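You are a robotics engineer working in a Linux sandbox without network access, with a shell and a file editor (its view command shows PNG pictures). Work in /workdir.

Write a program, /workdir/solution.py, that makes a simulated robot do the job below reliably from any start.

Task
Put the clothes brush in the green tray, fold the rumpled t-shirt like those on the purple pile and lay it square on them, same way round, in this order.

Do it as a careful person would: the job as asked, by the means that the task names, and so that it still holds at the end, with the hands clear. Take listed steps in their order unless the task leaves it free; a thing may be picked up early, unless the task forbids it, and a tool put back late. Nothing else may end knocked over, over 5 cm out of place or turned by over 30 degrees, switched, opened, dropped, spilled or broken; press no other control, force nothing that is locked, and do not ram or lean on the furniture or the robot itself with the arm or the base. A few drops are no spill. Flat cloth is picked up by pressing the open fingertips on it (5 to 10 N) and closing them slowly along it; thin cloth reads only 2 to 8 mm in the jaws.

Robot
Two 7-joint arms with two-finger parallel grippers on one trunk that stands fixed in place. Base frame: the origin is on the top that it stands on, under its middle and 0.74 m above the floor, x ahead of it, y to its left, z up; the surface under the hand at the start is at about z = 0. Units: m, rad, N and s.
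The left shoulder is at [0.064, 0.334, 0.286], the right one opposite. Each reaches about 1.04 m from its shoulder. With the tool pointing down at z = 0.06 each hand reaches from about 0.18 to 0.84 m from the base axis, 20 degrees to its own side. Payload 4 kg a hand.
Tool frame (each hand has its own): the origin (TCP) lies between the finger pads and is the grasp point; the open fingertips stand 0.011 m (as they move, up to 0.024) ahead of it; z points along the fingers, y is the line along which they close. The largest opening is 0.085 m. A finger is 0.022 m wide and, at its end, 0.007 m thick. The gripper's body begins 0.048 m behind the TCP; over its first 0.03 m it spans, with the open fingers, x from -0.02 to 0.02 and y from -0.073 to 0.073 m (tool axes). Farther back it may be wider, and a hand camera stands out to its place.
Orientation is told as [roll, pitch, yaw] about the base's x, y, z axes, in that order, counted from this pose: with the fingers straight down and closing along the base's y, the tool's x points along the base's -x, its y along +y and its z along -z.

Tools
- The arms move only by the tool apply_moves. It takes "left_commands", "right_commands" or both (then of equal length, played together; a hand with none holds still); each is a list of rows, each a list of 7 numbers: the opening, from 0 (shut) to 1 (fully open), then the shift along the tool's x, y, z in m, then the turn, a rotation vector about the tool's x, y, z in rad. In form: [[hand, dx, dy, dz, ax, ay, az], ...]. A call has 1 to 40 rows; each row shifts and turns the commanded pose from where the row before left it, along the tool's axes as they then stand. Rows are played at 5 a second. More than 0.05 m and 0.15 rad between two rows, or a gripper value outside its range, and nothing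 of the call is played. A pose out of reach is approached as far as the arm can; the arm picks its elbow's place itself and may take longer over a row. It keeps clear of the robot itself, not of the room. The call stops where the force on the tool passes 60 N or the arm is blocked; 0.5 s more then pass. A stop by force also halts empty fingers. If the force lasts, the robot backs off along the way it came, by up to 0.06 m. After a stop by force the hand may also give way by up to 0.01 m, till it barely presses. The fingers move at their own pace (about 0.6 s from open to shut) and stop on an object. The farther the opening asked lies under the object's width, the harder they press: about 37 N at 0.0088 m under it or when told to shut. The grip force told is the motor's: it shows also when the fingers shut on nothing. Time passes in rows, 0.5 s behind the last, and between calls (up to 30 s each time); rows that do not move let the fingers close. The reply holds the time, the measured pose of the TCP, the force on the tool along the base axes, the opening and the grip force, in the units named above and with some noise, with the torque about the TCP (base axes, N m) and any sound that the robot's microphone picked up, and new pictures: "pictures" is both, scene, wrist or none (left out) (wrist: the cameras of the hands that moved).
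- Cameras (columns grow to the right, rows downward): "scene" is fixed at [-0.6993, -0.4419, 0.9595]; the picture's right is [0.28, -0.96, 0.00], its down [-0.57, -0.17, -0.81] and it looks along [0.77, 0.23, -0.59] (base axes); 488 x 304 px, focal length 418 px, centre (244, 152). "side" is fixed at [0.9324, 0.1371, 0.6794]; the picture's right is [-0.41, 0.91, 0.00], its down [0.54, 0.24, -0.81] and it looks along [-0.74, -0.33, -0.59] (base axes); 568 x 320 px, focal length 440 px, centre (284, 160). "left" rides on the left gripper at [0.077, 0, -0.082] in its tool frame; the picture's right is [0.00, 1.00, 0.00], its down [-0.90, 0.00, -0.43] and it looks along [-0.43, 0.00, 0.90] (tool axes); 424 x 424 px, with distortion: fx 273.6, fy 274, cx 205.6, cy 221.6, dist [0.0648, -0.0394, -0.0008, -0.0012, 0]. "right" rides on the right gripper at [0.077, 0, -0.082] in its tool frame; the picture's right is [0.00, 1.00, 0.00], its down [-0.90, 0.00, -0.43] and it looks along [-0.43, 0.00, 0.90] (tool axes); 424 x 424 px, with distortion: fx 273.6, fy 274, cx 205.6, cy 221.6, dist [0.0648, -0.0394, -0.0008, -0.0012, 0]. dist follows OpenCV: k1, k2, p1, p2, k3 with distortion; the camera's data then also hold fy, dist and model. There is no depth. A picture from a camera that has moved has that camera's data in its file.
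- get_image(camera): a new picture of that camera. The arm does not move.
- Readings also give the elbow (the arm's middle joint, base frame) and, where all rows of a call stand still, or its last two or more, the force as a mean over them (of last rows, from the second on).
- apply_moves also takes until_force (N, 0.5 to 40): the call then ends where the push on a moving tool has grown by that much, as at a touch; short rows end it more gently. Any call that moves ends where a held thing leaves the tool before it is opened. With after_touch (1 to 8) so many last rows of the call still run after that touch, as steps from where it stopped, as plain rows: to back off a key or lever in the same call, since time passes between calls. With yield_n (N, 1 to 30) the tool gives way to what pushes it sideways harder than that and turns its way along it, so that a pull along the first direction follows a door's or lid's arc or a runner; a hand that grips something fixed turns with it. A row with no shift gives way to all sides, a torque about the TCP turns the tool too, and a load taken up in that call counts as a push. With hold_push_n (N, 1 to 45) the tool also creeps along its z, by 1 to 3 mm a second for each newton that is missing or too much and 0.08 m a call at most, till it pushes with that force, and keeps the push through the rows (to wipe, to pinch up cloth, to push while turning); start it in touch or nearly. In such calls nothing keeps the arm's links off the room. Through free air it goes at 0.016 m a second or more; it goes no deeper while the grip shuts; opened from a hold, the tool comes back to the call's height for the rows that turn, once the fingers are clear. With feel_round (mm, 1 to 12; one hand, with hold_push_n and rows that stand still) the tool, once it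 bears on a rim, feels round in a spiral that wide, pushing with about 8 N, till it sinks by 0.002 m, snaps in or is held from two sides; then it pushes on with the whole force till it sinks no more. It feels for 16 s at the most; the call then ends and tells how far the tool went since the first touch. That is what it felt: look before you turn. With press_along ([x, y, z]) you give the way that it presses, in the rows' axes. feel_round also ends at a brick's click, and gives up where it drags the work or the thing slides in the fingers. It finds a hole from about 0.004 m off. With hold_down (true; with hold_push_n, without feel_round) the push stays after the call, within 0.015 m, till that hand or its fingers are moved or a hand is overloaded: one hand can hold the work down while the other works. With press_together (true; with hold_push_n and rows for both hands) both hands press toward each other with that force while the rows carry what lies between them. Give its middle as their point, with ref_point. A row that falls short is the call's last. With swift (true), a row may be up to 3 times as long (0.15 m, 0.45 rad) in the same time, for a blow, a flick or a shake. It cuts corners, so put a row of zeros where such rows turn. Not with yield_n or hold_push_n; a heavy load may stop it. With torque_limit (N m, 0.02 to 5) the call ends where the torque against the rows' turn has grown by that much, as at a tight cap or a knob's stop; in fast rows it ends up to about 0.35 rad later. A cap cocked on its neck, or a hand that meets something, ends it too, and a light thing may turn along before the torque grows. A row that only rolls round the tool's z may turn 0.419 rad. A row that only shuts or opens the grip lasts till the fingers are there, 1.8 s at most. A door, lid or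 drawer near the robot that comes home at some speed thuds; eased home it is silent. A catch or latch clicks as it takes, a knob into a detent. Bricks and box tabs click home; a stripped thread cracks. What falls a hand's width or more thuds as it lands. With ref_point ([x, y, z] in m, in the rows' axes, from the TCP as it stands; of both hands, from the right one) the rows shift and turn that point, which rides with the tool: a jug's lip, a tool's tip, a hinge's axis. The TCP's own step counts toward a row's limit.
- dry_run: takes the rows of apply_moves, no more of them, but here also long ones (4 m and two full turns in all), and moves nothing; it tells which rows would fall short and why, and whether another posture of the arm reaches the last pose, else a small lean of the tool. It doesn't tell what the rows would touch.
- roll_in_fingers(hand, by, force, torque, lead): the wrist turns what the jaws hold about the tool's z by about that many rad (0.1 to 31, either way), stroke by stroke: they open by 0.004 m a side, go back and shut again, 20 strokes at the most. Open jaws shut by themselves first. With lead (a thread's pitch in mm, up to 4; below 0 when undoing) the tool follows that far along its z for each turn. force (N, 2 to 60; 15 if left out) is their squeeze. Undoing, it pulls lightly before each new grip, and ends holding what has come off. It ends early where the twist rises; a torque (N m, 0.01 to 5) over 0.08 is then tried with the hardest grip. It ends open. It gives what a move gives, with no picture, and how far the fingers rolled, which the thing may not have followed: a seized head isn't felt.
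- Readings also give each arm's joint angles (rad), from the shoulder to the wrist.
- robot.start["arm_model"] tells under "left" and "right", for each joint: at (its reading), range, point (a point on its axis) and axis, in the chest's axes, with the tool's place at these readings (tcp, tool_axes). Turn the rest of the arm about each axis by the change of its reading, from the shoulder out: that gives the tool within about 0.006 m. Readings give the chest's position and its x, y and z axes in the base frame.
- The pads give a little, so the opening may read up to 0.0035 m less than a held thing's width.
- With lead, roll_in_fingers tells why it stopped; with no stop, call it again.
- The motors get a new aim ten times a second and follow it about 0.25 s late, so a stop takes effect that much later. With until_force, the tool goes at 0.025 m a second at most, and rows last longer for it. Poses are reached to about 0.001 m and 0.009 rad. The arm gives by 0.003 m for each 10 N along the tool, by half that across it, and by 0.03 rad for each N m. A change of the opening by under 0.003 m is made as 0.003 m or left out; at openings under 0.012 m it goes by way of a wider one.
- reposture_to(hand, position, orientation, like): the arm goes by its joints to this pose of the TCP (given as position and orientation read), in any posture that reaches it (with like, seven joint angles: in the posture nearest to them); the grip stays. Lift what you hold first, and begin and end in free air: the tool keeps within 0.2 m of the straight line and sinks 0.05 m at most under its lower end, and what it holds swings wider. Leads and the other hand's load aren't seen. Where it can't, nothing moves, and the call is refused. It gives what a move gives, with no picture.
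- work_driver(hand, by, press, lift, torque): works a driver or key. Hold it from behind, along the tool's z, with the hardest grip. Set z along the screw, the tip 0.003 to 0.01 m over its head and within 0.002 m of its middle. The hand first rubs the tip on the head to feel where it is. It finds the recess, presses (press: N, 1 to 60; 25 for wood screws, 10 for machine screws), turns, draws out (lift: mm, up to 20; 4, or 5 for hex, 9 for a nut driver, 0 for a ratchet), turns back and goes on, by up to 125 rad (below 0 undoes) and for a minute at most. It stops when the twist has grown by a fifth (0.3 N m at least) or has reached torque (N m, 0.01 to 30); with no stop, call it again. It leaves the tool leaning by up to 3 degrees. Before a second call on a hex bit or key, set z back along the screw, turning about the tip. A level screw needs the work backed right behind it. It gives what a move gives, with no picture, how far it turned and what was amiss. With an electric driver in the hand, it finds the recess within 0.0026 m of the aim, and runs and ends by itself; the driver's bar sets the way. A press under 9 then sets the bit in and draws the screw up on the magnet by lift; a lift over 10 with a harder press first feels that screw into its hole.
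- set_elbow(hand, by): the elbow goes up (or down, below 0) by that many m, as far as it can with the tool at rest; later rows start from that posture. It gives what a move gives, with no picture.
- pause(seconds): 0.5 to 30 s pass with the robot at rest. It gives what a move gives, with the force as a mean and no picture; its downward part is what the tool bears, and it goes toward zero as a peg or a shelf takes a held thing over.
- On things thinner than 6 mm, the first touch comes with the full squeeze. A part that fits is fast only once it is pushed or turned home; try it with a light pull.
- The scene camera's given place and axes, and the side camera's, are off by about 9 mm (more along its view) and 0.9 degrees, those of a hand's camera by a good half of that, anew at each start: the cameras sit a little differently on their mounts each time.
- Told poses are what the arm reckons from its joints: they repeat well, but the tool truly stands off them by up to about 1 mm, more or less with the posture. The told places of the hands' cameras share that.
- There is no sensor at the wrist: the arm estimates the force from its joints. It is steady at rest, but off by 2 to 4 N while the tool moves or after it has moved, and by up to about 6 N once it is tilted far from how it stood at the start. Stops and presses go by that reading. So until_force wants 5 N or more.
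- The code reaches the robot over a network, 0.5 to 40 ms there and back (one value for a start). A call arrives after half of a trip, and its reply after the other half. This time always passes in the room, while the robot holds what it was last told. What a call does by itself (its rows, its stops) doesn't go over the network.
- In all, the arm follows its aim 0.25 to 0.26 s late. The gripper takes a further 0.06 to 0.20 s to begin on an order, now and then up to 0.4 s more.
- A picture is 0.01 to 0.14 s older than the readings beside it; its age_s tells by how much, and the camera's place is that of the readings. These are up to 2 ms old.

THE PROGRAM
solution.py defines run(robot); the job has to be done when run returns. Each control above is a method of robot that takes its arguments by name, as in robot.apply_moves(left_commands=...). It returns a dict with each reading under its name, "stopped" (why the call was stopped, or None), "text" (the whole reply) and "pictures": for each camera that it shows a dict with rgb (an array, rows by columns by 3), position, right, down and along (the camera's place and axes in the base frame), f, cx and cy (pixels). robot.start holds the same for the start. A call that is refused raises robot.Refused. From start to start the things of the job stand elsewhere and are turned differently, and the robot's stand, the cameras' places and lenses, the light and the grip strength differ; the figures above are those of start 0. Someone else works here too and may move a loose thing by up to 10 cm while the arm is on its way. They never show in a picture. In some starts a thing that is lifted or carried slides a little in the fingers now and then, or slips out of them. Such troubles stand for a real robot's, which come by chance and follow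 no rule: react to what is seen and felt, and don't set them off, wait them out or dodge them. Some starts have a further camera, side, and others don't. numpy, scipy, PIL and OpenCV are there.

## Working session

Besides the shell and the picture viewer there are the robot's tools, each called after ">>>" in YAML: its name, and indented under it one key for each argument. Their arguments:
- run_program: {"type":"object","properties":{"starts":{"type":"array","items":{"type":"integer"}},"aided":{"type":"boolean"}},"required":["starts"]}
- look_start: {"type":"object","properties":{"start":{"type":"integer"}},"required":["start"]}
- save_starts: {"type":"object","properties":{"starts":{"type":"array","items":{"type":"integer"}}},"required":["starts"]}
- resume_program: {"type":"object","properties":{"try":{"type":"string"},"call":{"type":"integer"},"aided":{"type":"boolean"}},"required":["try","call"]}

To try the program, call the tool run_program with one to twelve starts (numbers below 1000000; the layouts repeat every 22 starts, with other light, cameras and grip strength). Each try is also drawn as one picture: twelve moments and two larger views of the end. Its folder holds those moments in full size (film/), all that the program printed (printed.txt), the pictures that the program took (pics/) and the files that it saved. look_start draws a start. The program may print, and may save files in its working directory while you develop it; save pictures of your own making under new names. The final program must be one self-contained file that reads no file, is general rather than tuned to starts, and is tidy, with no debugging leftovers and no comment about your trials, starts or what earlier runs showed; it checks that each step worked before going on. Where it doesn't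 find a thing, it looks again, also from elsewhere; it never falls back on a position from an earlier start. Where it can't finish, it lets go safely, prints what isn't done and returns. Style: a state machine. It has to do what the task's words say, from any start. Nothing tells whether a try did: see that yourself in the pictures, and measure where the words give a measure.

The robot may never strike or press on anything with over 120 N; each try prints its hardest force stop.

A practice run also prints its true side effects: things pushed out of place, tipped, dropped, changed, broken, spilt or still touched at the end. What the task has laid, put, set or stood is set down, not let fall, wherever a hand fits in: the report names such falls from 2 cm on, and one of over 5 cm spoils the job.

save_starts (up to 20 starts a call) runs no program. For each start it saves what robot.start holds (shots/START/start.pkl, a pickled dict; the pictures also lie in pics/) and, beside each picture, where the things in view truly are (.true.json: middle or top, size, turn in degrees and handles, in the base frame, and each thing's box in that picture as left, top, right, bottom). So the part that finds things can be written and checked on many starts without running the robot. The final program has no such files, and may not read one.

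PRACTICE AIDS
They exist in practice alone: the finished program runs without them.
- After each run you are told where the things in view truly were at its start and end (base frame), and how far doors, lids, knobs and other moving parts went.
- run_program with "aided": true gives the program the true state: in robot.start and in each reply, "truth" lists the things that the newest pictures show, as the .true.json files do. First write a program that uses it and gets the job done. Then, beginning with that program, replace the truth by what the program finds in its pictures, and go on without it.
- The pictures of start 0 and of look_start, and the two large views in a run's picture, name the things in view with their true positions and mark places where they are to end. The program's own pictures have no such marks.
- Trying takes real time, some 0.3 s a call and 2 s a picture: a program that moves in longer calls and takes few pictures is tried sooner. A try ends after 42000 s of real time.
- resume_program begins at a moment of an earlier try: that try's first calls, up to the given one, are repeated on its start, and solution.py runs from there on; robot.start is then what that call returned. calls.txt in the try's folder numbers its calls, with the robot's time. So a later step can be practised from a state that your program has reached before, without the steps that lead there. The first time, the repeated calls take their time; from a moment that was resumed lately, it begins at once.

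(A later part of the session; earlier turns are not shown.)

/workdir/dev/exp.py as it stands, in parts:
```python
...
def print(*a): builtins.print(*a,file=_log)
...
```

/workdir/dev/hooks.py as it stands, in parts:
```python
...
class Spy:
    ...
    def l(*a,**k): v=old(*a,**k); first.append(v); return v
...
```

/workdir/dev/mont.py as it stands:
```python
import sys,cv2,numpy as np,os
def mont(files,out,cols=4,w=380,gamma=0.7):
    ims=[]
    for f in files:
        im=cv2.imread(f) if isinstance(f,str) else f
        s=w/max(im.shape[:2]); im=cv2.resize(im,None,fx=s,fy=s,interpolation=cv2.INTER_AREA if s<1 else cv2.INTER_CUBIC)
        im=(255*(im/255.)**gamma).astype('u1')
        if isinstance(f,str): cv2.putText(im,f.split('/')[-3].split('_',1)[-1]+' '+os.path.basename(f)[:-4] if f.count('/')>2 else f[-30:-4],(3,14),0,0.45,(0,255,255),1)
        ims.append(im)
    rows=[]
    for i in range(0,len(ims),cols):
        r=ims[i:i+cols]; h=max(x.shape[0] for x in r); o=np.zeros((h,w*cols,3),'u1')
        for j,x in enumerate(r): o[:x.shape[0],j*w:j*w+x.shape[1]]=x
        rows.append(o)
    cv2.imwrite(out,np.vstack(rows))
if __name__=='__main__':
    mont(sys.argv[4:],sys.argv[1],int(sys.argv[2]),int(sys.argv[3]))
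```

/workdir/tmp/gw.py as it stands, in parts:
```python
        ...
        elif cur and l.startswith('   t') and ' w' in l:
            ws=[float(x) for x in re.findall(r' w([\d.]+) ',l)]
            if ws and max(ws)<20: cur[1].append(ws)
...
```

View /workdir/tmp/a.png

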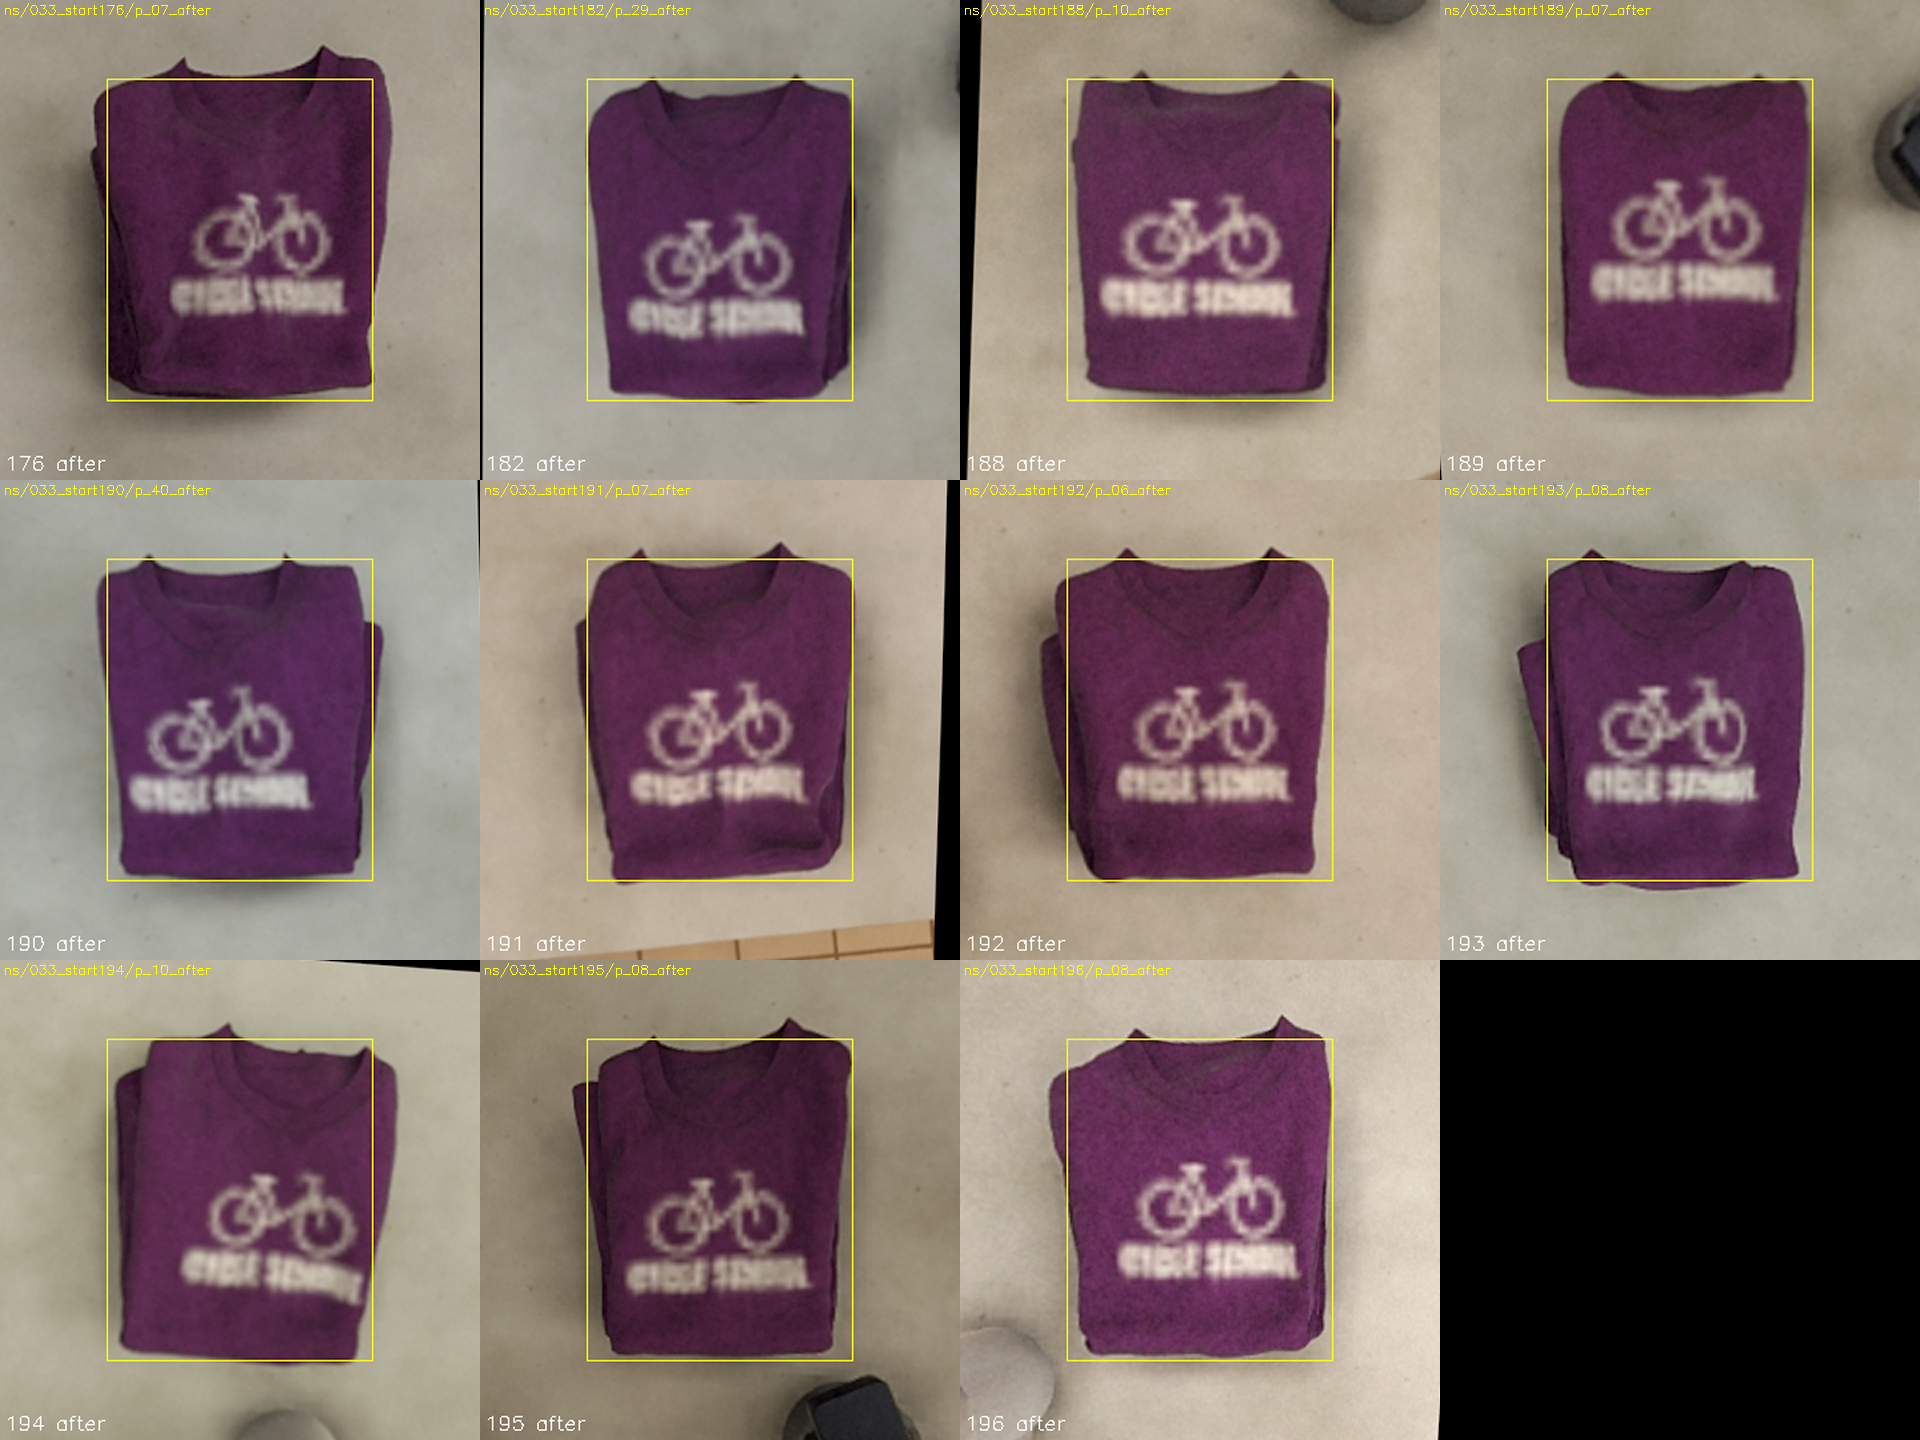

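View /workdir/tmp/b.png

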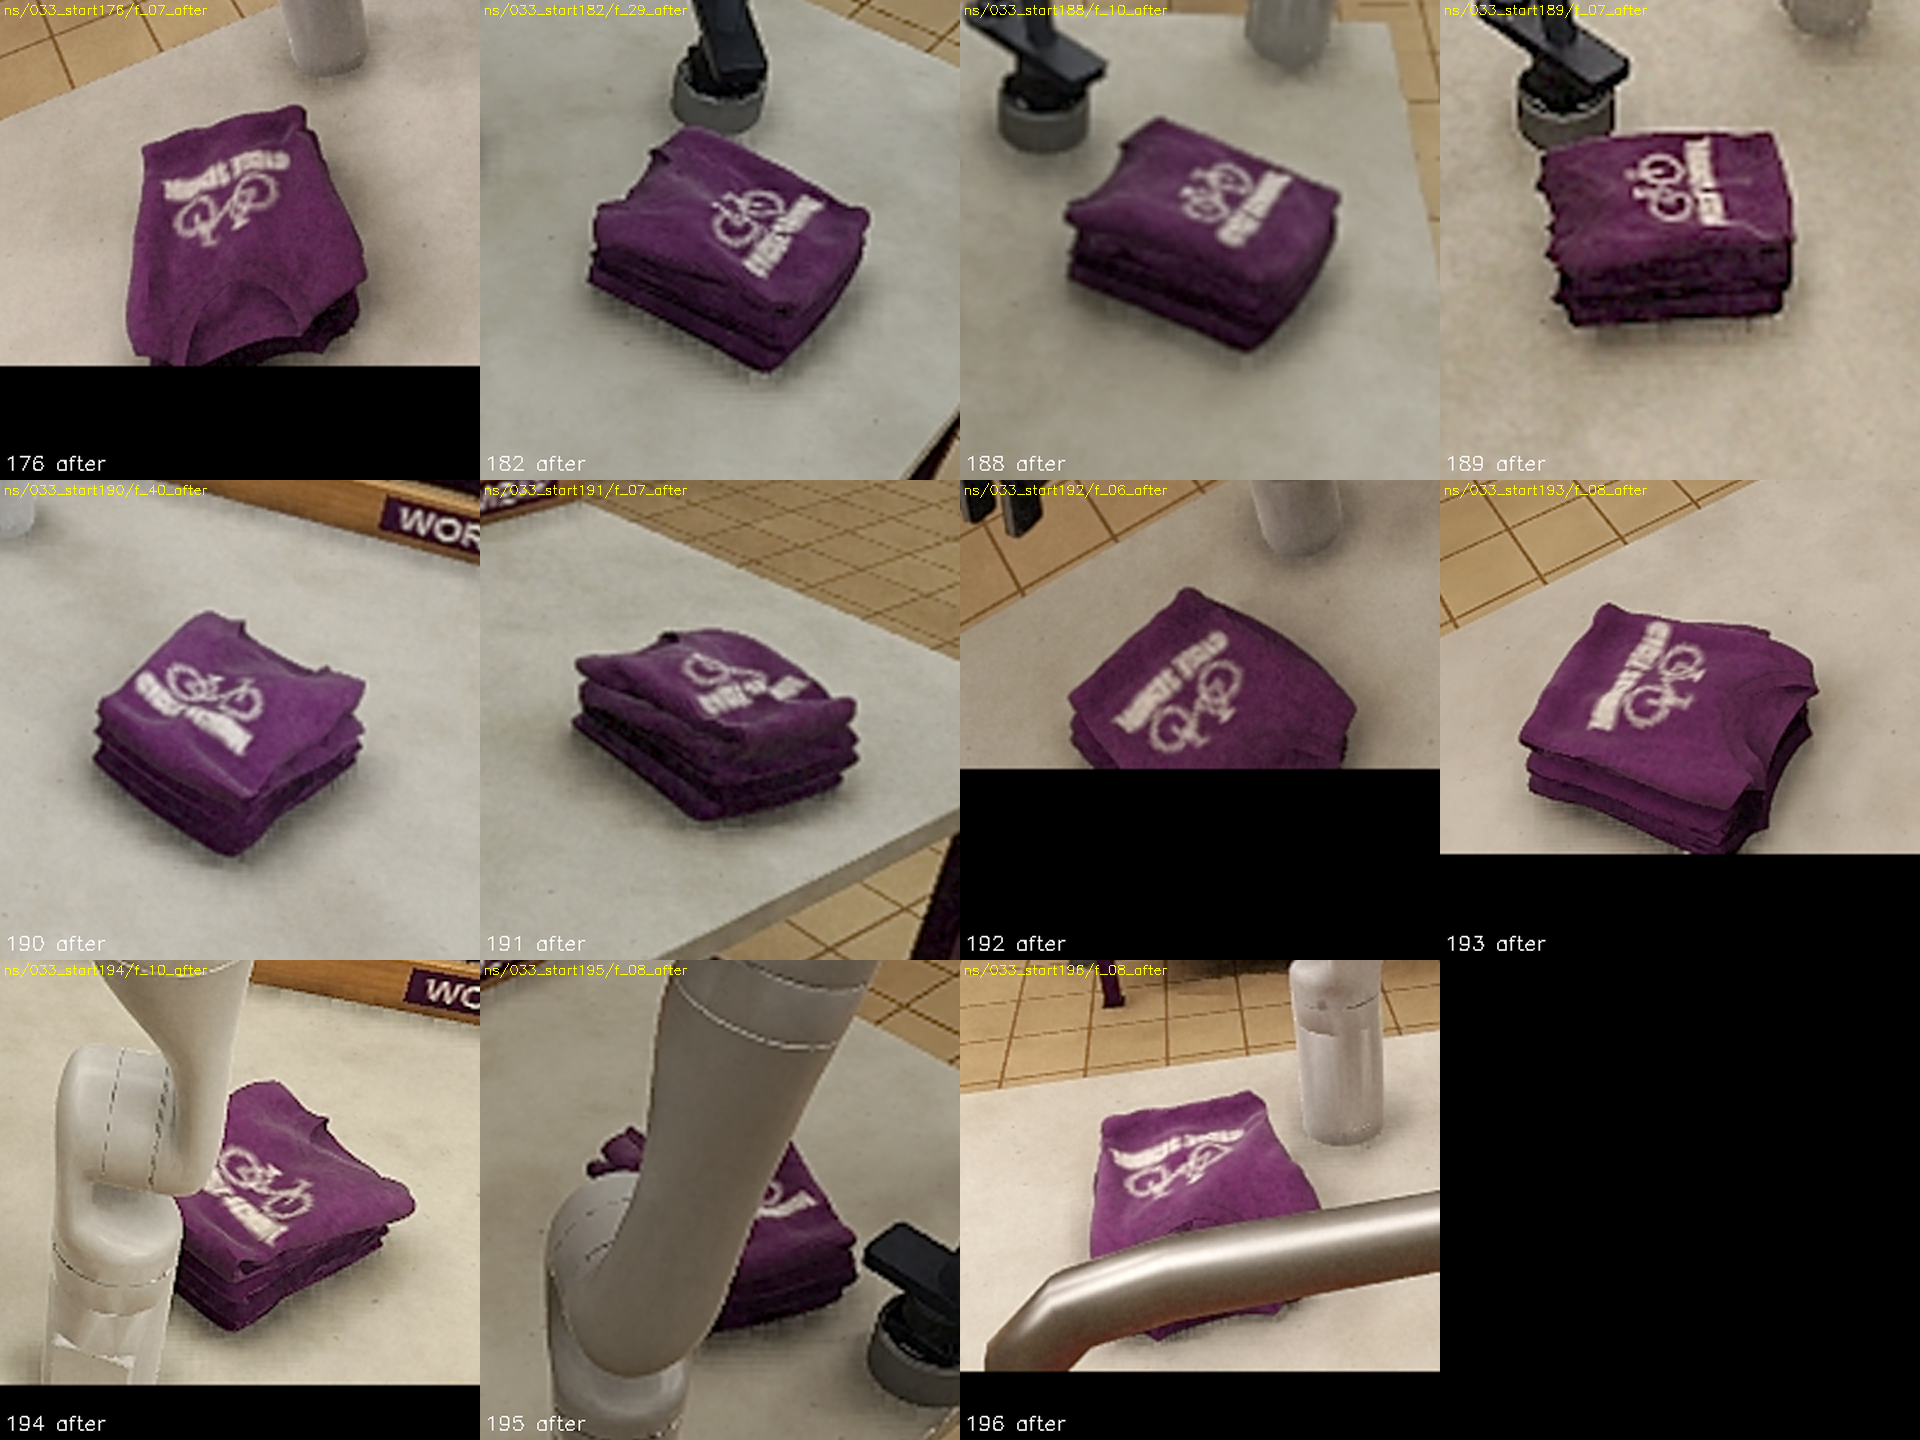

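```bash
cd /workdir && cat > tmp/tr33.py <<'EOF'
import numpy as np
D={176:((0.279,-0.516,-106),(0.275,-0.513,0.076),[[0.372,-0.485,0.072],[0.342,-0.598,0.067],[0.322,-0.514,0.067],[0.332,-0.537,0.082]],[0.387,-0.556]),
182:((0.262,-0.047,140),(0.268,-0.042,0.077),[[0.235,-0.136,0.071],[0.174,-0.082,0.069],[0.235,-0.077,0.067],[0.29,-0.078,0.096]],[0.196,-0.125]),
188:((0.271,-0.038,108),(0.278,-0.04,0.078),[[0.21,-0.105,0.075],[0.188,-0.056,0.073],[0.214,-0.086,0.071],[0.259,-0.037,0.086]],[0.171,-0.067]),
189:((0.217,-0.062,142),(0.222,-0.058,0.078),[[0.214,-0.152,0.075],[0.162,-0.104,0.077],[0.173,-0.09,0.076],[0.23,-0.115,0.093]],[0.148,-0.145]),
190:((0.515,0.391,26),(0.52,0.382,0.078),[[0.437,0.448,0.067],[0.538,0.487,0.069],[0.526,0.428,0.098],[0.501,0.425,0.067]],[0.457,0.478]),
191:((0.687,0.389,38),(0.688,0.379,0.077),[[0.585,0.404,0.072],[0.655,0.461,0.071],[0.653,0.421,0.067],[0.66,0.384,0.097]],[0.612,0.465]),
192:((0.232,-0.536,-79),(0.223,-0.527,0.075),[[0.285,-0.454,0.069],[0.314,-0.538,0.076],[0.265,-0.469,0.076],[0.299,-0.555,0.081]],[0.338,-0.516]),
193:((0.565,0.411,78),(0.574,0.4,0.077),[[0.483,0.369,0.072],[0.494,0.46,0.067],[0.516,0.412,0.076],[0.531,0.385,0.078]],[0.46,0.423]),
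194:((0.273,-0.414,-123),(0.265,-0.414,0.076),[[0.364,-0.417,0.072],[0.312,-0.507,0.067],[0.348,-0.411,0.075],[0.313,-0.447,0.067]],[0.34,-0.504]),
195:((0.222,0.026,-113),(0.218,0.034,0.077),[[0.327,0.049,0.069],[0.297,-0.02,0.077],[0.269,0.005,0.067],[0.25,0.074,0.096]],[0.321,-0.013]),
196:((0.218,-0.491,-86),(0.211,-0.487,0.077),[[0.286,-0.427,0.08],[0.301,-0.517,0.072],[0.262,-0.474,0.068],[0.249,-0.452,0.099]],[0.329,-0.492])}
def show(D):
  for s,(p,m,c,n) in D.items():
    f=lambda q:(complex(*q[:2])-complex(*p[:2]))/np.exp(1j*np.radians(p[2]+90))*1e3
    g=lambda z:'(%4.0f,%4.0f)'%(z.real,z.imag)
    print(s,'mid',g(f(m)),'neck',g(f(n)),'hem',g(f(c[0])),g(f(c[1])),'sleeves',g(f(c[2])),c[2][2],g(f(c[3])),c[3][2])
if __name__=='__main__': show(D)
EOF
python3 tmp/tr33.py; for s in 194 193 192 176 190; do echo "--- $s"; tac runs/033_start$s/log.txt | sed '/== check_strip/q' | tac | grep -v repost | cut -c1-200; done
```

```text
176 mid (  -5,   2) neck ( 115,  -9) hem (  81,  55) (  83, -61) sleeves (  41,  14) 0.067 (  57,  -6) 0.082
182 mid (  -8,   1) neck ( 102,  -0) hem (  86,  37) (  83, -45) sleeves (  40,  -1) 0.067 (   6,  41) 0.096
188 mid (  -6,   4) neck ( 104,  -3) hem (  79,  45) (  84,  -9) sleeves (  69,  28) 0.071 (  11,  -5) 0.086
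189 mid (  -6,   1) neck ( 108,  -3) hem (  73,  53) (  67, -17) sleeves (  49, -17) 0.076 (  34,  43) 0.093
190 mid ( -10,  -1) neck ( 104,  14) hem (  85,  45) (  76, -63) sleeves (  28, -26) 0.098 (  37,  -2) 0.067
191 mid (  -8,   5) neck ( 106,  12) hem (  75,  71) (  76, -19) sleeves (  46,   7) 0.067 (  13,  24) 0.097
192 mid (  -7,  11) neck ( 108,  -1) hem (  68,  70) (  80, -18) sleeves (  45,  59) 0.076 (  62, -31) 0.081
193 mid ( -11,   9) neck ( 105,  10) hem (  71,  58) (  80, -33) sleeves (  48,   9) 0.076 (  28,  33) 0.078
194 mid (  -7,  -4) neck ( 105, -39) hem (  78,  47) (  83, -57) sleeves (  61,  43) 0.075 (  52,  -6) 0.067
195 mid (  -7,   6) neck ( 106,   3) hem (  88,  62) (  87, -13) sleeves (  51,  -1) 0.067 (   7,  55) 0.096
196 mid (  -7,   4) neck ( 111,  -9) hem (  72,  59) (  81, -32) sleeves (  45,  14) 0.068 (  34,  37) 0.099
--- 194
== check_strip t 489.1
   t499.9 +1.1 r3 n1 l [0.338 0.071 0.559] F[3 -2 0] w84.9 dq[0.1 -0.1 0.0]  
shirt area 0.0696 box 0.438 x 0.170 print 0.0053 views 1 (0.337,-0.014)
  squared 0.432 x 0.165 ragged 4/-8 turn 1.2 widths [161 165 161 160 163] print (0.076,-0.011)
== stack t 499.9
   t509.8 +1.1 r1 n1 r [0.282 -0.330 0.411] F[2 -1 2] w85.3 dq[0.0 -0.0 -0.0]  
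  pile (0.273,-0.411) -33 tray (0.204,0.134)
  plan left (0.292,0.010) -> (0.228,-0.321) lean 0.13 max 0.81 end 0.13 cost 2.94
  plan right (0.374,-0.048) -> (0.179,-0.417) lean 0.65 max 0.75 end 0.75 cost 2.94
picture 10 stack 2.9
   t521.6 +1.1 r1 n1 l [0.279 0.018 0.133] F[2 -1 0] w52.1 dq[0.0 -0.0 0.0] r [0.421 -0.108 0.134] F[-0 -0 1] w52.4 dq[-0.0 0.0 -0.0]  
   t523.0 +1.4 r1 n4 l [0.291 0.011 0.053] F[1 1 2] w52.1 dq[-0.0 0.0 -0.0] r [0.379 -0.051 0.054] F[0 0 2] w52.4 dq[-0.0 -0.0 -0.0]  
   t524.1 +1.1 r11 n3 l [0.291 0.011 0.025] F[1 1 6] w52.4 dq[-0.0 0.0 -0.1] r [0.380 -0.051 0.026] F[1 -1 7] w52.4 dq[-0.0 0.0 -0.0]  
   t532.1 +8.0 r164 n5 l [0.292 0.009 0.029] F[0 -3 6] w7.1 dq[-0.0 0.0 -0.1] r [0.381 -0.050 0.029] F[0 0 7] w6.5 dq[-0.0 0.0 -0.0]  
   t540.6 +8.5 r124 n39 l [0.229 -0.321 0.106] F[3 1 0] w6.8 dq[0.1 -0.2 0.2] r [0.179 -0.417 0.106] F[2 0 3] w5.3 dq[0.5 -0.7 0.2]  
   t541.7 +1.1 r21 n1 l [0.229 -0.321 0.106] F[2 1 0] w23.6 dq[0.1 -0.2 0.2] r [0.179 -0.417 0.106] F[1 1 2] w23.9 dq[0.5 -0.7 0.2]  
   t542.4 +0.7 r14 n1 l [0.229 -0.322 0.111] F[1 0 -2] w23.6 dq[0.1 -0.2 0.2] r [0.179 -0.417 0.110] F[2 -0 1] w24.5 dq[0.5 -0.7 0.2]  
   t543.7 +1.3 r17 n4 l [0.236 -0.309 0.220] F[-1 -1 1] w23.6 dq[0.1 -0.2 0.2] r [0.153 -0.480 0.222] F[2 -1 1] w24.5 dq[0.6 -0.8 0.1]  
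== check_stack t 543.7
   t555.0 +1.3 r1 n1 r [0.282 -0.330 0.411] F[1 -1 1] w84.9 dq[-0.0 0.0 0.0]  
  stack along -115 118 across -108 86 print (0.008,-0.025)
   t556.2 +1.2 r1 n1 l [0.222 0.583 0.460] F[1 -1 -0] w60.8 dq[0.0 -0.0 -0.0] r [0.282 -0.330 0.411] F[1 -1 1] w60.1 dq[-0.0 0.0 0.0]  
Done.
--- 193
== check_strip t 435.0
   t445.7 +1.3 r1 n1 r [0.274 0.043 0.559] F[0 0 -2] w85.1 dq[-0.0 0.1 -0.0]  
shirt area 0.0664 box 0.434 x 0.165 print 0.0048 views 1 (0.411,0.178)
  squared 0.427 x 0.162 ragged 5/-4 turn 1.5 widths [162 158 155 152 155] print (0.074,0.003)
== stack t 445.7
   t449.1 +0.7 r1 n1 r [0.508 0.208 0.393] F[-2 0 -0] w85.1 dq[-0.0 0.0 -0.0]  
  pile (0.565,0.407) 169 tray (0.173,-0.112)
  plan left (0.456,0.202) -> (0.655,0.445) lean 0.39 max 0.44 end 0.44 cost 2.32
  plan right (0.375,0.144) -> (0.625,0.341) lean 0.39 max 0.70 end 0.70 cost 2.32
picture 8 stack 2.3
   t459.3 +1.1 r1 n1 l [0.493 0.228 0.134] F[1 2 1] w52.4 dq[0.0 -0.0 0.0] r [0.338 0.117 0.135] F[1 0 -2] w52.0 dq[-0.0 0.0 -0.0]  
   t460.5 +1.2 r1 n3 l [0.459 0.204 0.054] F[1 1 1] w52.4 dq[0.0 -0.0 0.0] r [0.372 0.142 0.055] F[-0 2 0] w52.0 dq[0.0 -0.1 0.1]  
   t461.6 +1.1 r16 n3 l [0.459 0.204 0.026] F[-1 2 6] w52.4 dq[0.0 -0.0 0.0] r [0.372 0.142 0.027] F[-0 -1 4] w52.4 dq[0.1 -0.1 0.3]  
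   t468.6 +7.0 r216 n5 l [0.461 0.204 0.030] F[1 1 8] w6.8 dq[0.0 -0.0 0.0] r [0.372 0.142 0.030] F[1 1 4] w5.9 dq[0.1 -0.1 0.3]  
   t475.2 +6.6 r175 n29 l [0.654 0.444 0.108] F[-0 1 2] w6.5 dq[-0.1 0.2 -0.2] r [0.625 0.341 0.106] F[-2 0 -2] w4.9 dq[-0.0 0.0 -0.0]  
   t476.3 +1.1 r27 n1 l [0.654 0.444 0.108] F[-0 2 1] w24.5 dq[-0.1 0.2 -0.2] r [0.625 0.341 0.106] F[-0 0 -2] w23.9 dq[-0.0 0.0 -0.0]  
   t477.0 +0.7 r15 n1 l [0.655 0.445 0.112] F[0 1 1] w24.5 dq[-0.1 0.2 -0.2] r [0.625 0.341 0.111] F[0 0 -2] w23.9 dq[-0.0 0.0 -0.0]  
   t478.5 +1.5 r24 n4 l [0.642 0.490 0.222] F[1 2 -0] w24.5 dq[-0.1 0.2 -0.2] r [0.560 0.311 0.221] F[-1 -0 -1] w23.9 dq[-0.0 0.0 -0.0]  
== check_stack t 478.5
   t486.5 +1.3 r1 n1 r [0.508 0.208 0.393] F[0 0 -2] w85.1 dq[-0.0 0.0 -0.0]  
  stack along -121 115 across -87 116 print (0.013,0.003)
   t487.7 +1.2 r1 n1 l [0.222 0.583 0.460] F[-1 1 0] w60.5 dq[0.0 -0.0 -0.0] r [0.508 0.208 0.393] F[0 0 -2] w60.5 dq[-0.0 0.0 -0.0]  
Done.
--- 192
== check_strip t 355.3
   t367.1 +1.1 r1 n1 r [0.328 -0.247 0.559] F[-1 -0 -1] w85.2 dq[0.0 -0.0 -0.0]  
shirt area 0.0701 box 0.437 x 0.172 print 0.0051 views 1 (0.375,-0.178)
  squared 0.432 x 0.168 ragged 4/-6 turn 1.6 widths [164 168 160 156 156] print (0.075,0.001)
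== stack t 367.1
   t379.9 +1.1 r1 n1 l [0.212 -0.349 0.393] F[-1 0 1] w84.8 dq[0.0 -0.0 0.0]  
  pile (0.234,-0.531) 12 tray (0.193,0.128)
  plan left (0.325,-0.181) -> (0.148,-0.492) lean 0.65 max 0.85 end 0.75 cost 2.36
  plan right (0.425,-0.183) -> (0.160,-0.599) lean 0.13 max 0.13 end 0.13 cost 2.36
picture 6 stack 2.4
   t401.8 +1.2 r1 n1 l [0.252 -0.157 0.134] F[-0 2 1] w52.0 dq[0.0 -0.0 0.0] r [0.440 -0.184 0.133] F[-2 -3 0] w52.0 dq[-0.0 0.0 -0.0]  
   t403.3 +1.5 r1 n4 l [0.319 -0.180 0.054] F[0 2 0] w52.0 dq[0.0 -0.0 0.0] r [0.426 -0.183 0.053] F[-2 -0 -0] w52.0 dq[-0.0 0.0 -0.0]  
   t404.4 +1.1 r16 n3 l [0.319 -0.181 0.027] F[-1 4 6] w52.0 dq[0.0 0.0 -0.0] r [0.426 -0.183 0.025] F[-2 -1 4] w52.0 dq[-0.0 0.0 -0.0]  
   t411.9 +7.5 r246 n5 l [0.319 -0.182 0.030] F[1 2 6] w7.6 dq[-0.0 0.0 -0.0] r [0.428 -0.183 0.029] F[-2 -3 8] w6.8 dq[-0.0 0.0 -0.0]  
   t419.2 +7.3 r227 n33 l [0.148 -0.492 0.107] F[-2 -2 -1] w4.8 dq[0.3 -0.7 1.2] r [0.159 -0.599 0.106] F[-1 -1 0] w6.4 dq[0.4 -0.6 0.3]  
   t424.7 +5.5 r153 n1 l [0.148 -0.492 0.107] F[-2 0 1] w23.6 dq[0.3 -0.7 1.2] r [0.159 -0.599 0.106] F[-1 -2 -0] w24.4 dq[0.4 -0.6 0.3]  
   t425.8 +1.1 r28 n2 l [0.151 -0.491 0.110] F[-4 -1 -0] w23.6 dq[0.3 -0.9 1.5] r [0.160 -0.599 0.110] F[-1 -2 -1] w24.4 dq[0.4 -0.6 0.3]  
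   t427.2 +1.4 r22 n4 l [0.204 -0.412 0.219] F[-3 -1 1] w23.6 dq[0.5 -1.1 1.5] r [0.163 -0.613 0.221] F[-2 -0 -1] w24.4 dq[0.5 -0.6 0.1]  
== check_stack t 427.2
   t434.6 +1.3 r1 n1 l [0.212 -0.349 0.393] F[-1 0 -0] w85.2 dq[0.0 -0.0 0.0]  
  stack along -112 116 across -90 114 print (0.013,-0.005)
   t435.8 +1.2 r1 n1 l [0.212 -0.349 0.393] F[-1 0 -0] w60.4 dq[0.0 -0.0 0.0] r [0.222 -0.583 0.460] F[-2 0 -1] w60.4 dq[-0.0 0.0 0.0]  
Done.
--- 176
== check_strip t 398.4
   t407.6 +1.3 r1 n1 l [0.327 -0.007 0.559] F[0 -1 -2] w85.1 dq[-0.0 0.0 -0.0]  
shirt area 0.0739 box 0.451 x 0.175 print 0.0047 views 1 (0.355,-0.175)
  squared 0.444 x 0.173 ragged 5/-3 turn 1.0 widths [170 167 163 164 170] print (0.070,-0.003)
== stack t 407.6
   t411.3 +0.7 r1 n1 l [0.218 -0.301 0.393] F[1 -1 -1] w85.1 dq[0.0 -0.0 0.0]  
  pile (0.275,-0.518) -17 tray (0.267,0.164)
  plan left (0.306,-0.165) -> (0.213,-0.442) lean 0.52 max 0.92 end 0.55 cost 2.04
  plan right (0.404,-0.186) -> (0.177,-0.544) lean 0.26 max 0.26 end 0.26 cost 2.04
picture 7 stack 2.0
   t426.0 +1.1 r1 n1 l [0.253 -0.130 0.134] F[1 0 -2] w52.2 dq[-0.0 0.0 -0.0] r [0.434 -0.192 0.134] F[2 1 2] w52.5 dq[-0.0 -0.0 -0.0]  
   t427.4 +1.4 r1 n4 l [0.301 -0.164 0.054] F[0 1 -2] w52.2 dq[0.0 -0.0 0.0] r [0.407 -0.186 0.054] F[0 0 2] w52.5 dq[-0.0 0.0 -0.0]  
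   t428.5 +1.1 r15 n3 l [0.301 -0.165 0.027] F[1 1 2] w52.5 dq[-0.0 0.0 -0.0] r [0.407 -0.186 0.026] F[1 -0 8] w52.9 dq[-0.0 0.0 -0.0]  
   t436.4 +7.9 r241 n5 l [0.301 -0.165 0.029] F[2 1 4] w6.3 dq[-0.0 0.0 -0.0] r [0.407 -0.187 0.029] F[1 0 9] w6.3 dq[-0.0 0.0 -0.0]  
   t444.5 +8.1 r234 n38 l [0.215 -0.442 0.108] F[1 -1 1] w5.2 dq[0.2 -0.9 1.0] r [0.177 -0.543 0.107] F[2 0 2] w5.9 dq[0.5 -0.6 0.2]  
   t445.6 +1.1 r34 n1 l [0.213 -0.442 0.108] F[1 -1 0] w24.1 dq[0.2 -0.9 1.0] r [0.177 -0.543 0.108] F[1 0 1] w24.1 dq[0.5 -0.6 0.2]  
   t446.4 +0.8 r16 n1 l [0.213 -0.443 0.112] F[1 -2 0] w24.1 dq[0.2 -0.9 1.0] r [0.177 -0.544 0.112] F[1 -0 1] w24.1 dq[0.5 -0.6 0.2]  
   t447.5 +1.1 r22 n3 l [0.247 -0.395 0.222] F[0 -1 0] w24.1 dq[0.3 -0.9 0.9] r [0.169 -0.570 0.222] F[1 0 0] w24.1 dq[0.6 -0.7 0.1]  
== check_stack t 447.5
   t454.3 +1.2 r1 n1 l [0.218 -0.301 0.393] F[1 -0 0] w85.1 dq[0.0 -0.0 0.0]  
  stack along -113 128 across -105 105 print (0.018,-0.016)
   t455.5 +1.2 r1 n1 l [0.218 -0.301 0.393] F[1 -0 0] w60.3 dq[0.0 -0.0 0.0] r [0.222 -0.582 0.460] F[0 0 -0] w59.9 dq[-0.0 0.0 0.0]  
Done.
--- 190
== check_strip t 1866.2
   t1876.5 +1.1 r1 n1 r [0.328 0.007 0.559] F[-2 3 3] w85.1 dq[-0.0 0.0 -0.0]  
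shirt area 0.0698 box 0.435 x 0.174 print 0.0055 views 1 (0.422,0.163)
  squared 0.431 x 0.170 ragged 14/-4 turn -3.5 widths [170 165 161 159 162] print (0.071,0.004)
== stack t 1876.5
   t1888.7 +1.4 r1 n1 l [0.529 0.297 0.411] F[-1 1 1] w85.1 dq[0.0 0.0 -0.0]  
  pile (0.518,0.387) 116 tray (0.178,-0.098)
  plan left (0.433,0.214) -> (0.597,0.341) lean 0.00 max 0.40 end 0.40 cost 3.86
  plan right (0.423,0.115) -> (0.506,0.284) lean 0.65 max 0.85 end 0.65 cost 3.86
picture 40 stack 3.9
   t1902.1 +1.1 r1 n1 l [0.433 0.214 0.132] F[-0 0 2] w52.5 dq[-0.0 0.0 -0.0] r [0.415 0.042 0.134] F[-1 2 4] w51.8 dq[-0.0 0.0 -0.0]  
   t1903.4 +1.3 r1 n3 l [0.433 0.215 0.052] F[-1 1 3] w52.5 dq[-0.0 0.0 -0.0] r [0.422 0.109 0.054] F[-2 2 3] w51.8 dq[-0.1 0.1 -0.0]  
   t1904.6 +1.2 r7 n3 l [0.434 0.215 0.024] F[-1 1 8] w52.8 dq[-0.0 0.0 -0.0] r [0.422 0.109 0.027] F[-2 3 7] w52.5 dq[-0.1 0.1 0.0]  
   t1912.3 +7.7 r96 n5 l [0.435 0.214 0.028] F[-2 1 11] w7.0 dq[-0.0 0.0 -0.0] r [0.423 0.110 0.029] F[-2 3 9] w6.4 dq[-0.1 0.1 0.0]  
   t1920.0 +7.7 r110 n34 l [0.597 0.341 0.104] F[-1 2 2] w5.1 dq[0.1 -0.1 0.1] r [0.506 0.284 0.107] F[-2 4 4] w5.1 dq[0.3 -0.7 1.1]  
   t1920.9 +0.9 r15 n1 l [0.597 0.341 0.105] F[-0 3 2] w24.0 dq[0.1 -0.1 0.1] r [0.506 0.284 0.106] F[-1 3 3] w24.0 dq[0.3 -0.7 1.1]  
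   t1921.6 +0.7 r9 n1 l [0.597 0.341 0.108] F[-2 2 1] w24.0 dq[0.1 -0.1 0.1] r [0.507 0.285 0.111] F[-2 2 2] w24.3 dq[0.3 -0.7 1.1]  
   t1923.7 +2.1 r10 n4 l [0.579 0.379 0.218] F[-2 0 2] w24.0 dq[0.0 -0.0 0.0] r [0.447 0.255 0.221] F[-1 3 3] w24.0 dq[0.4 -0.8 1.0]  
== check_stack t 1923.7
   t1935.8 +1.3 r1 n1 l [0.530 0.296 0.410] F[-0 0 2] w84.8 dq[-0.0 0.0 -0.0]  
  stack along -113 109 across -100 99 print (0.002,0.010)
   t1937.2 +1.4 r1 n1 l [0.530 0.296 0.410] F[-0 0 2] w60.2 dq[-0.0 0.0 -0.0] r [0.222 -0.582 0.460] F[-2 3 2] w60.5 dq[-0.0 0.0 0.0]  
Done.
```

```bash
cd /workdir && F=""; for s in 194 193 192 176; do F="$F $(ls runs/033_start$s/d_*.png | tail -3) $(ls runs/033_start$s/p_*before.png | tail -1) $(ls runs/033_start$s/p_*after.png)"; done; python3 dev/mont.py tmp/a.png 5 390 $F
```

```text
(no output)
```

View /workdir/tmp/a.png

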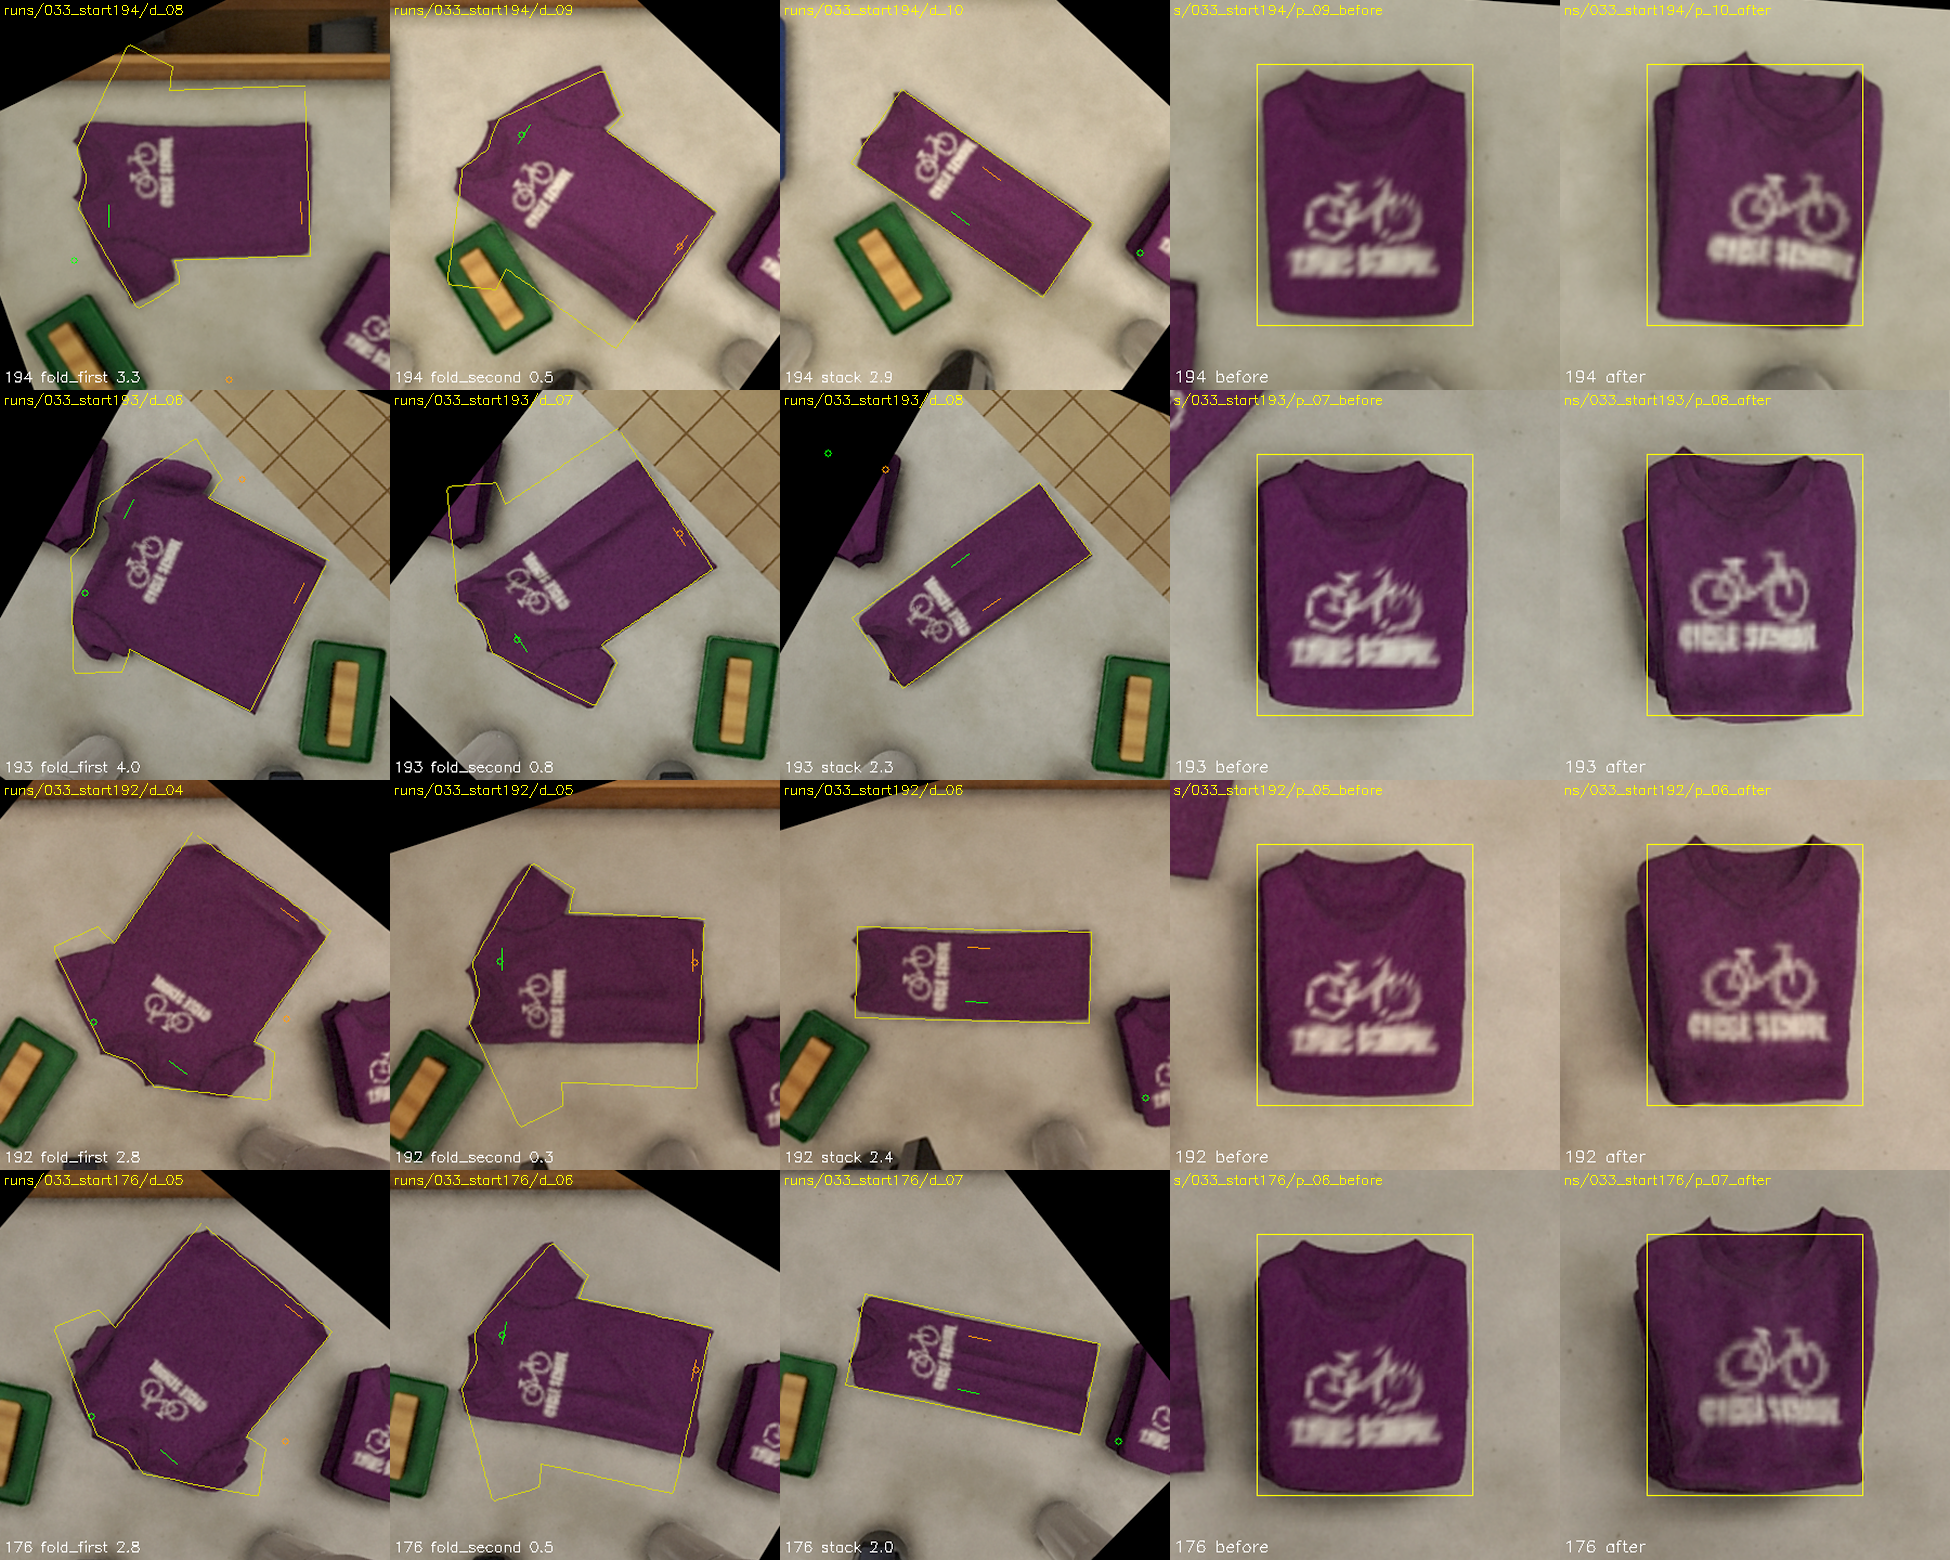

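```bash
cd /workdir && grep -l "== take_off" runs/0*/log.txt; cat runs/033_start176/printed.txt | head; cat > tmp/t_fl.py <<'EOF'
import sys,re; sys.path.insert(0,'tmp')
from tr33 import *
for s,(p,m,c,n) in D.items():
    f=lambda q:(complex(*q[:2])-complex(*p[:2]))/np.exp(1j*np.radians(p[2]+90))*1e3
    L=open(f'runs/033_start{s}/log.txt').read().split('\n')
    fo=[l for l in L if l.startswith('  folded')][-1]; sq=[l for l in L if l.startswith('  squared')][-1]
    pl=[l for l in L if l.startswith('  pile')][-1]; x,y,a=map(float,re.findall(r'-?[\d.]+',pl)[:3])
    lean=[re.findall(r'lean ([\d.]+)',l)[0] for l in L if l.startswith('  plan')][-2:]
    i=max(k for k,l in enumerate(L) if 'stack' in l and l.startswith('picture')); w=[re.findall(r' w([\d.]+)',l) for l in L[i:] if ' w' in l and ' n' in l][3:5]
    h=[f(q).imag for q in c[:2]]
    print(s,'first',fo.split()[2].rjust(2),'hem %3.0f %3.0f mean %3.0f W %3.0f'%(*h,np.mean(h),(314+h[0]-h[1])/2-5),'mid %3.0f neck %3.0f'%(f(m).imag,f(n).imag),'pile err %3.0f %3.0f %3.0f'%(f((x,y)).real,f((x,y)).imag,(a-p[2]-90+180)%360-180),lean,w,sq[sq.index('widths'):],'\n        ',fo[14:])
EOF
python3 tmp/t_fl.py
```

```text
runs/031_start123/log.txt
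176 first -1 hem  55 -61 mean  -3 W 210 mid   2 neck  -9 pile err  -3  -3  -1 ['0.52', '0.26'] [['6.3', '6.3'], ['5.2', '5.9']] widths [170 167 163 164 170] print (0.070,-0.003) 
         -1 [86 83 87 91 101] [156 158 156 224 198] y -20 431 print (-0.008,0.274)
182 first -1 hem  37 -45 mean  -4 W 193 mid   1 neck  -0 pile err  -1   2   0 ['0.39', '0.13'] [['6.4', '6.4'], ['5.2', '6.4']] widths [160 155 150 143 145] print (0.073,0.004) 
         -1 [77 78 79 81 87] [155 157 157 223 196] y -9 427 print (-0.008,0.275)
188 first -1 hem  45  -9 mean  18 W 179 mid   4 neck  -3 pile err  -2   4   3 ['0.52', '0.26'] [['6.1', '6.8'], ['4.7', '6.5']] widths [154 157 150 148 143] print (0.074,-0.001) 
         -1 [80 71 65 74 81] [147 156 162 238 209] y -6 423 print (0.002,0.272)
189 first -1 hem  53 -17 mean  18 W 187 mid   1 neck  -3 pile err  -1   3   2 ['0.52', '0.26'] [['6.8', '6.0'], ['6.0', '5.2']] widths [159 154 148 142 137] print (0.087,0.002) 
         -1 [80 77 68 64 64] [158 156 158 233 205] y -13 424 print (0.007,0.290)
190 first  1 hem  45 -63 mean  -9 W 206 mid  -1 neck  14 pile err  -5  -1   0 ['0.00', '0.65'] [['7.0', '6.4'], ['5.1', '5.1']] widths [170 165 161 159 162] print (0.071,0.004) 
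         1 [90 86 86 93 90] [147 155 155 228 186] y -9 426 print (0.009,0.277)
191 first -1 hem  71 -19 mean  26 W 197 mid   5 neck  12 pile err  -2   0   1 ['0.00', '0.78'] [['6.1', '8.3'], ['5.1', '7.7']] widths [174 158 153 154 154] print (0.072,0.004) 
         -1 [97 86 80 81 85] [158 155 155 224 198] y -5 427 print (-0.006,0.280)
192 first -1 hem  70 -18 mean  26 W 196 mid  11 neck  -1 pile err   3   5   1 ['0.65', '0.13'] [['7.6', '6.8'], ['4.8', '6.4']] widths [164 168 160 156 156] print (0.075,0.001) 
         -1 [76 80 84 89 92] [153 157 153 220 201] y -11 429 print (-0.009,0.279)
193 first  1 hem  58 -33 mean  12 W 198 mid   9 neck  10 pile err  -1   4   1 ['0.39', '0.39'] [['6.8', '5.9'], ['6.5', '4.9']] widths [162 158 155 152 155] print (0.074,0.003) 
         1 [89 85 82 80 82] [156 156 156 228 199] y -5 426 print (-0.004,0.282)
194 first -1 hem  47 -57 mean  -5 W 204 mid  -4 neck -39 pile err  -2   3   0 ['0.13', '0.65'] [['7.1', '6.5'], ['6.8', '5.3']] widths [161 165 161 160 163] print (0.076,-0.011) 
         -1 [96 89 93 96 98] [155 157 156 226 201] y -10 435 print (-0.005,0.282)
195 first -1 hem  62 -13 mean  25 W 190 mid   6 neck   3 pile err  -0   1   1 ['0.13', '0.13'] [['7.2', '8.4'], ['6.0', '5.7']] widths [168 157 155 145 147] print (0.072,0.006) 
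         -1 [93 87 86 85 88] [155 156 155 212 212] y -12 435 print (-0.012,0.280)
196 first -1 hem  59 -32 mean  14 W 197 mid   4 neck  -9 pile err  -1  -1   0 ['0.52', '0.26'] [['6.4', '7.3'], ['4.8', '6.4']] widths [176 168 160 156 156] print (0.073,-0.005) 
         -1 [93 85 85 89 94] [155 155 155 219 223] y -6 438 print (-0.004,0.287)
```

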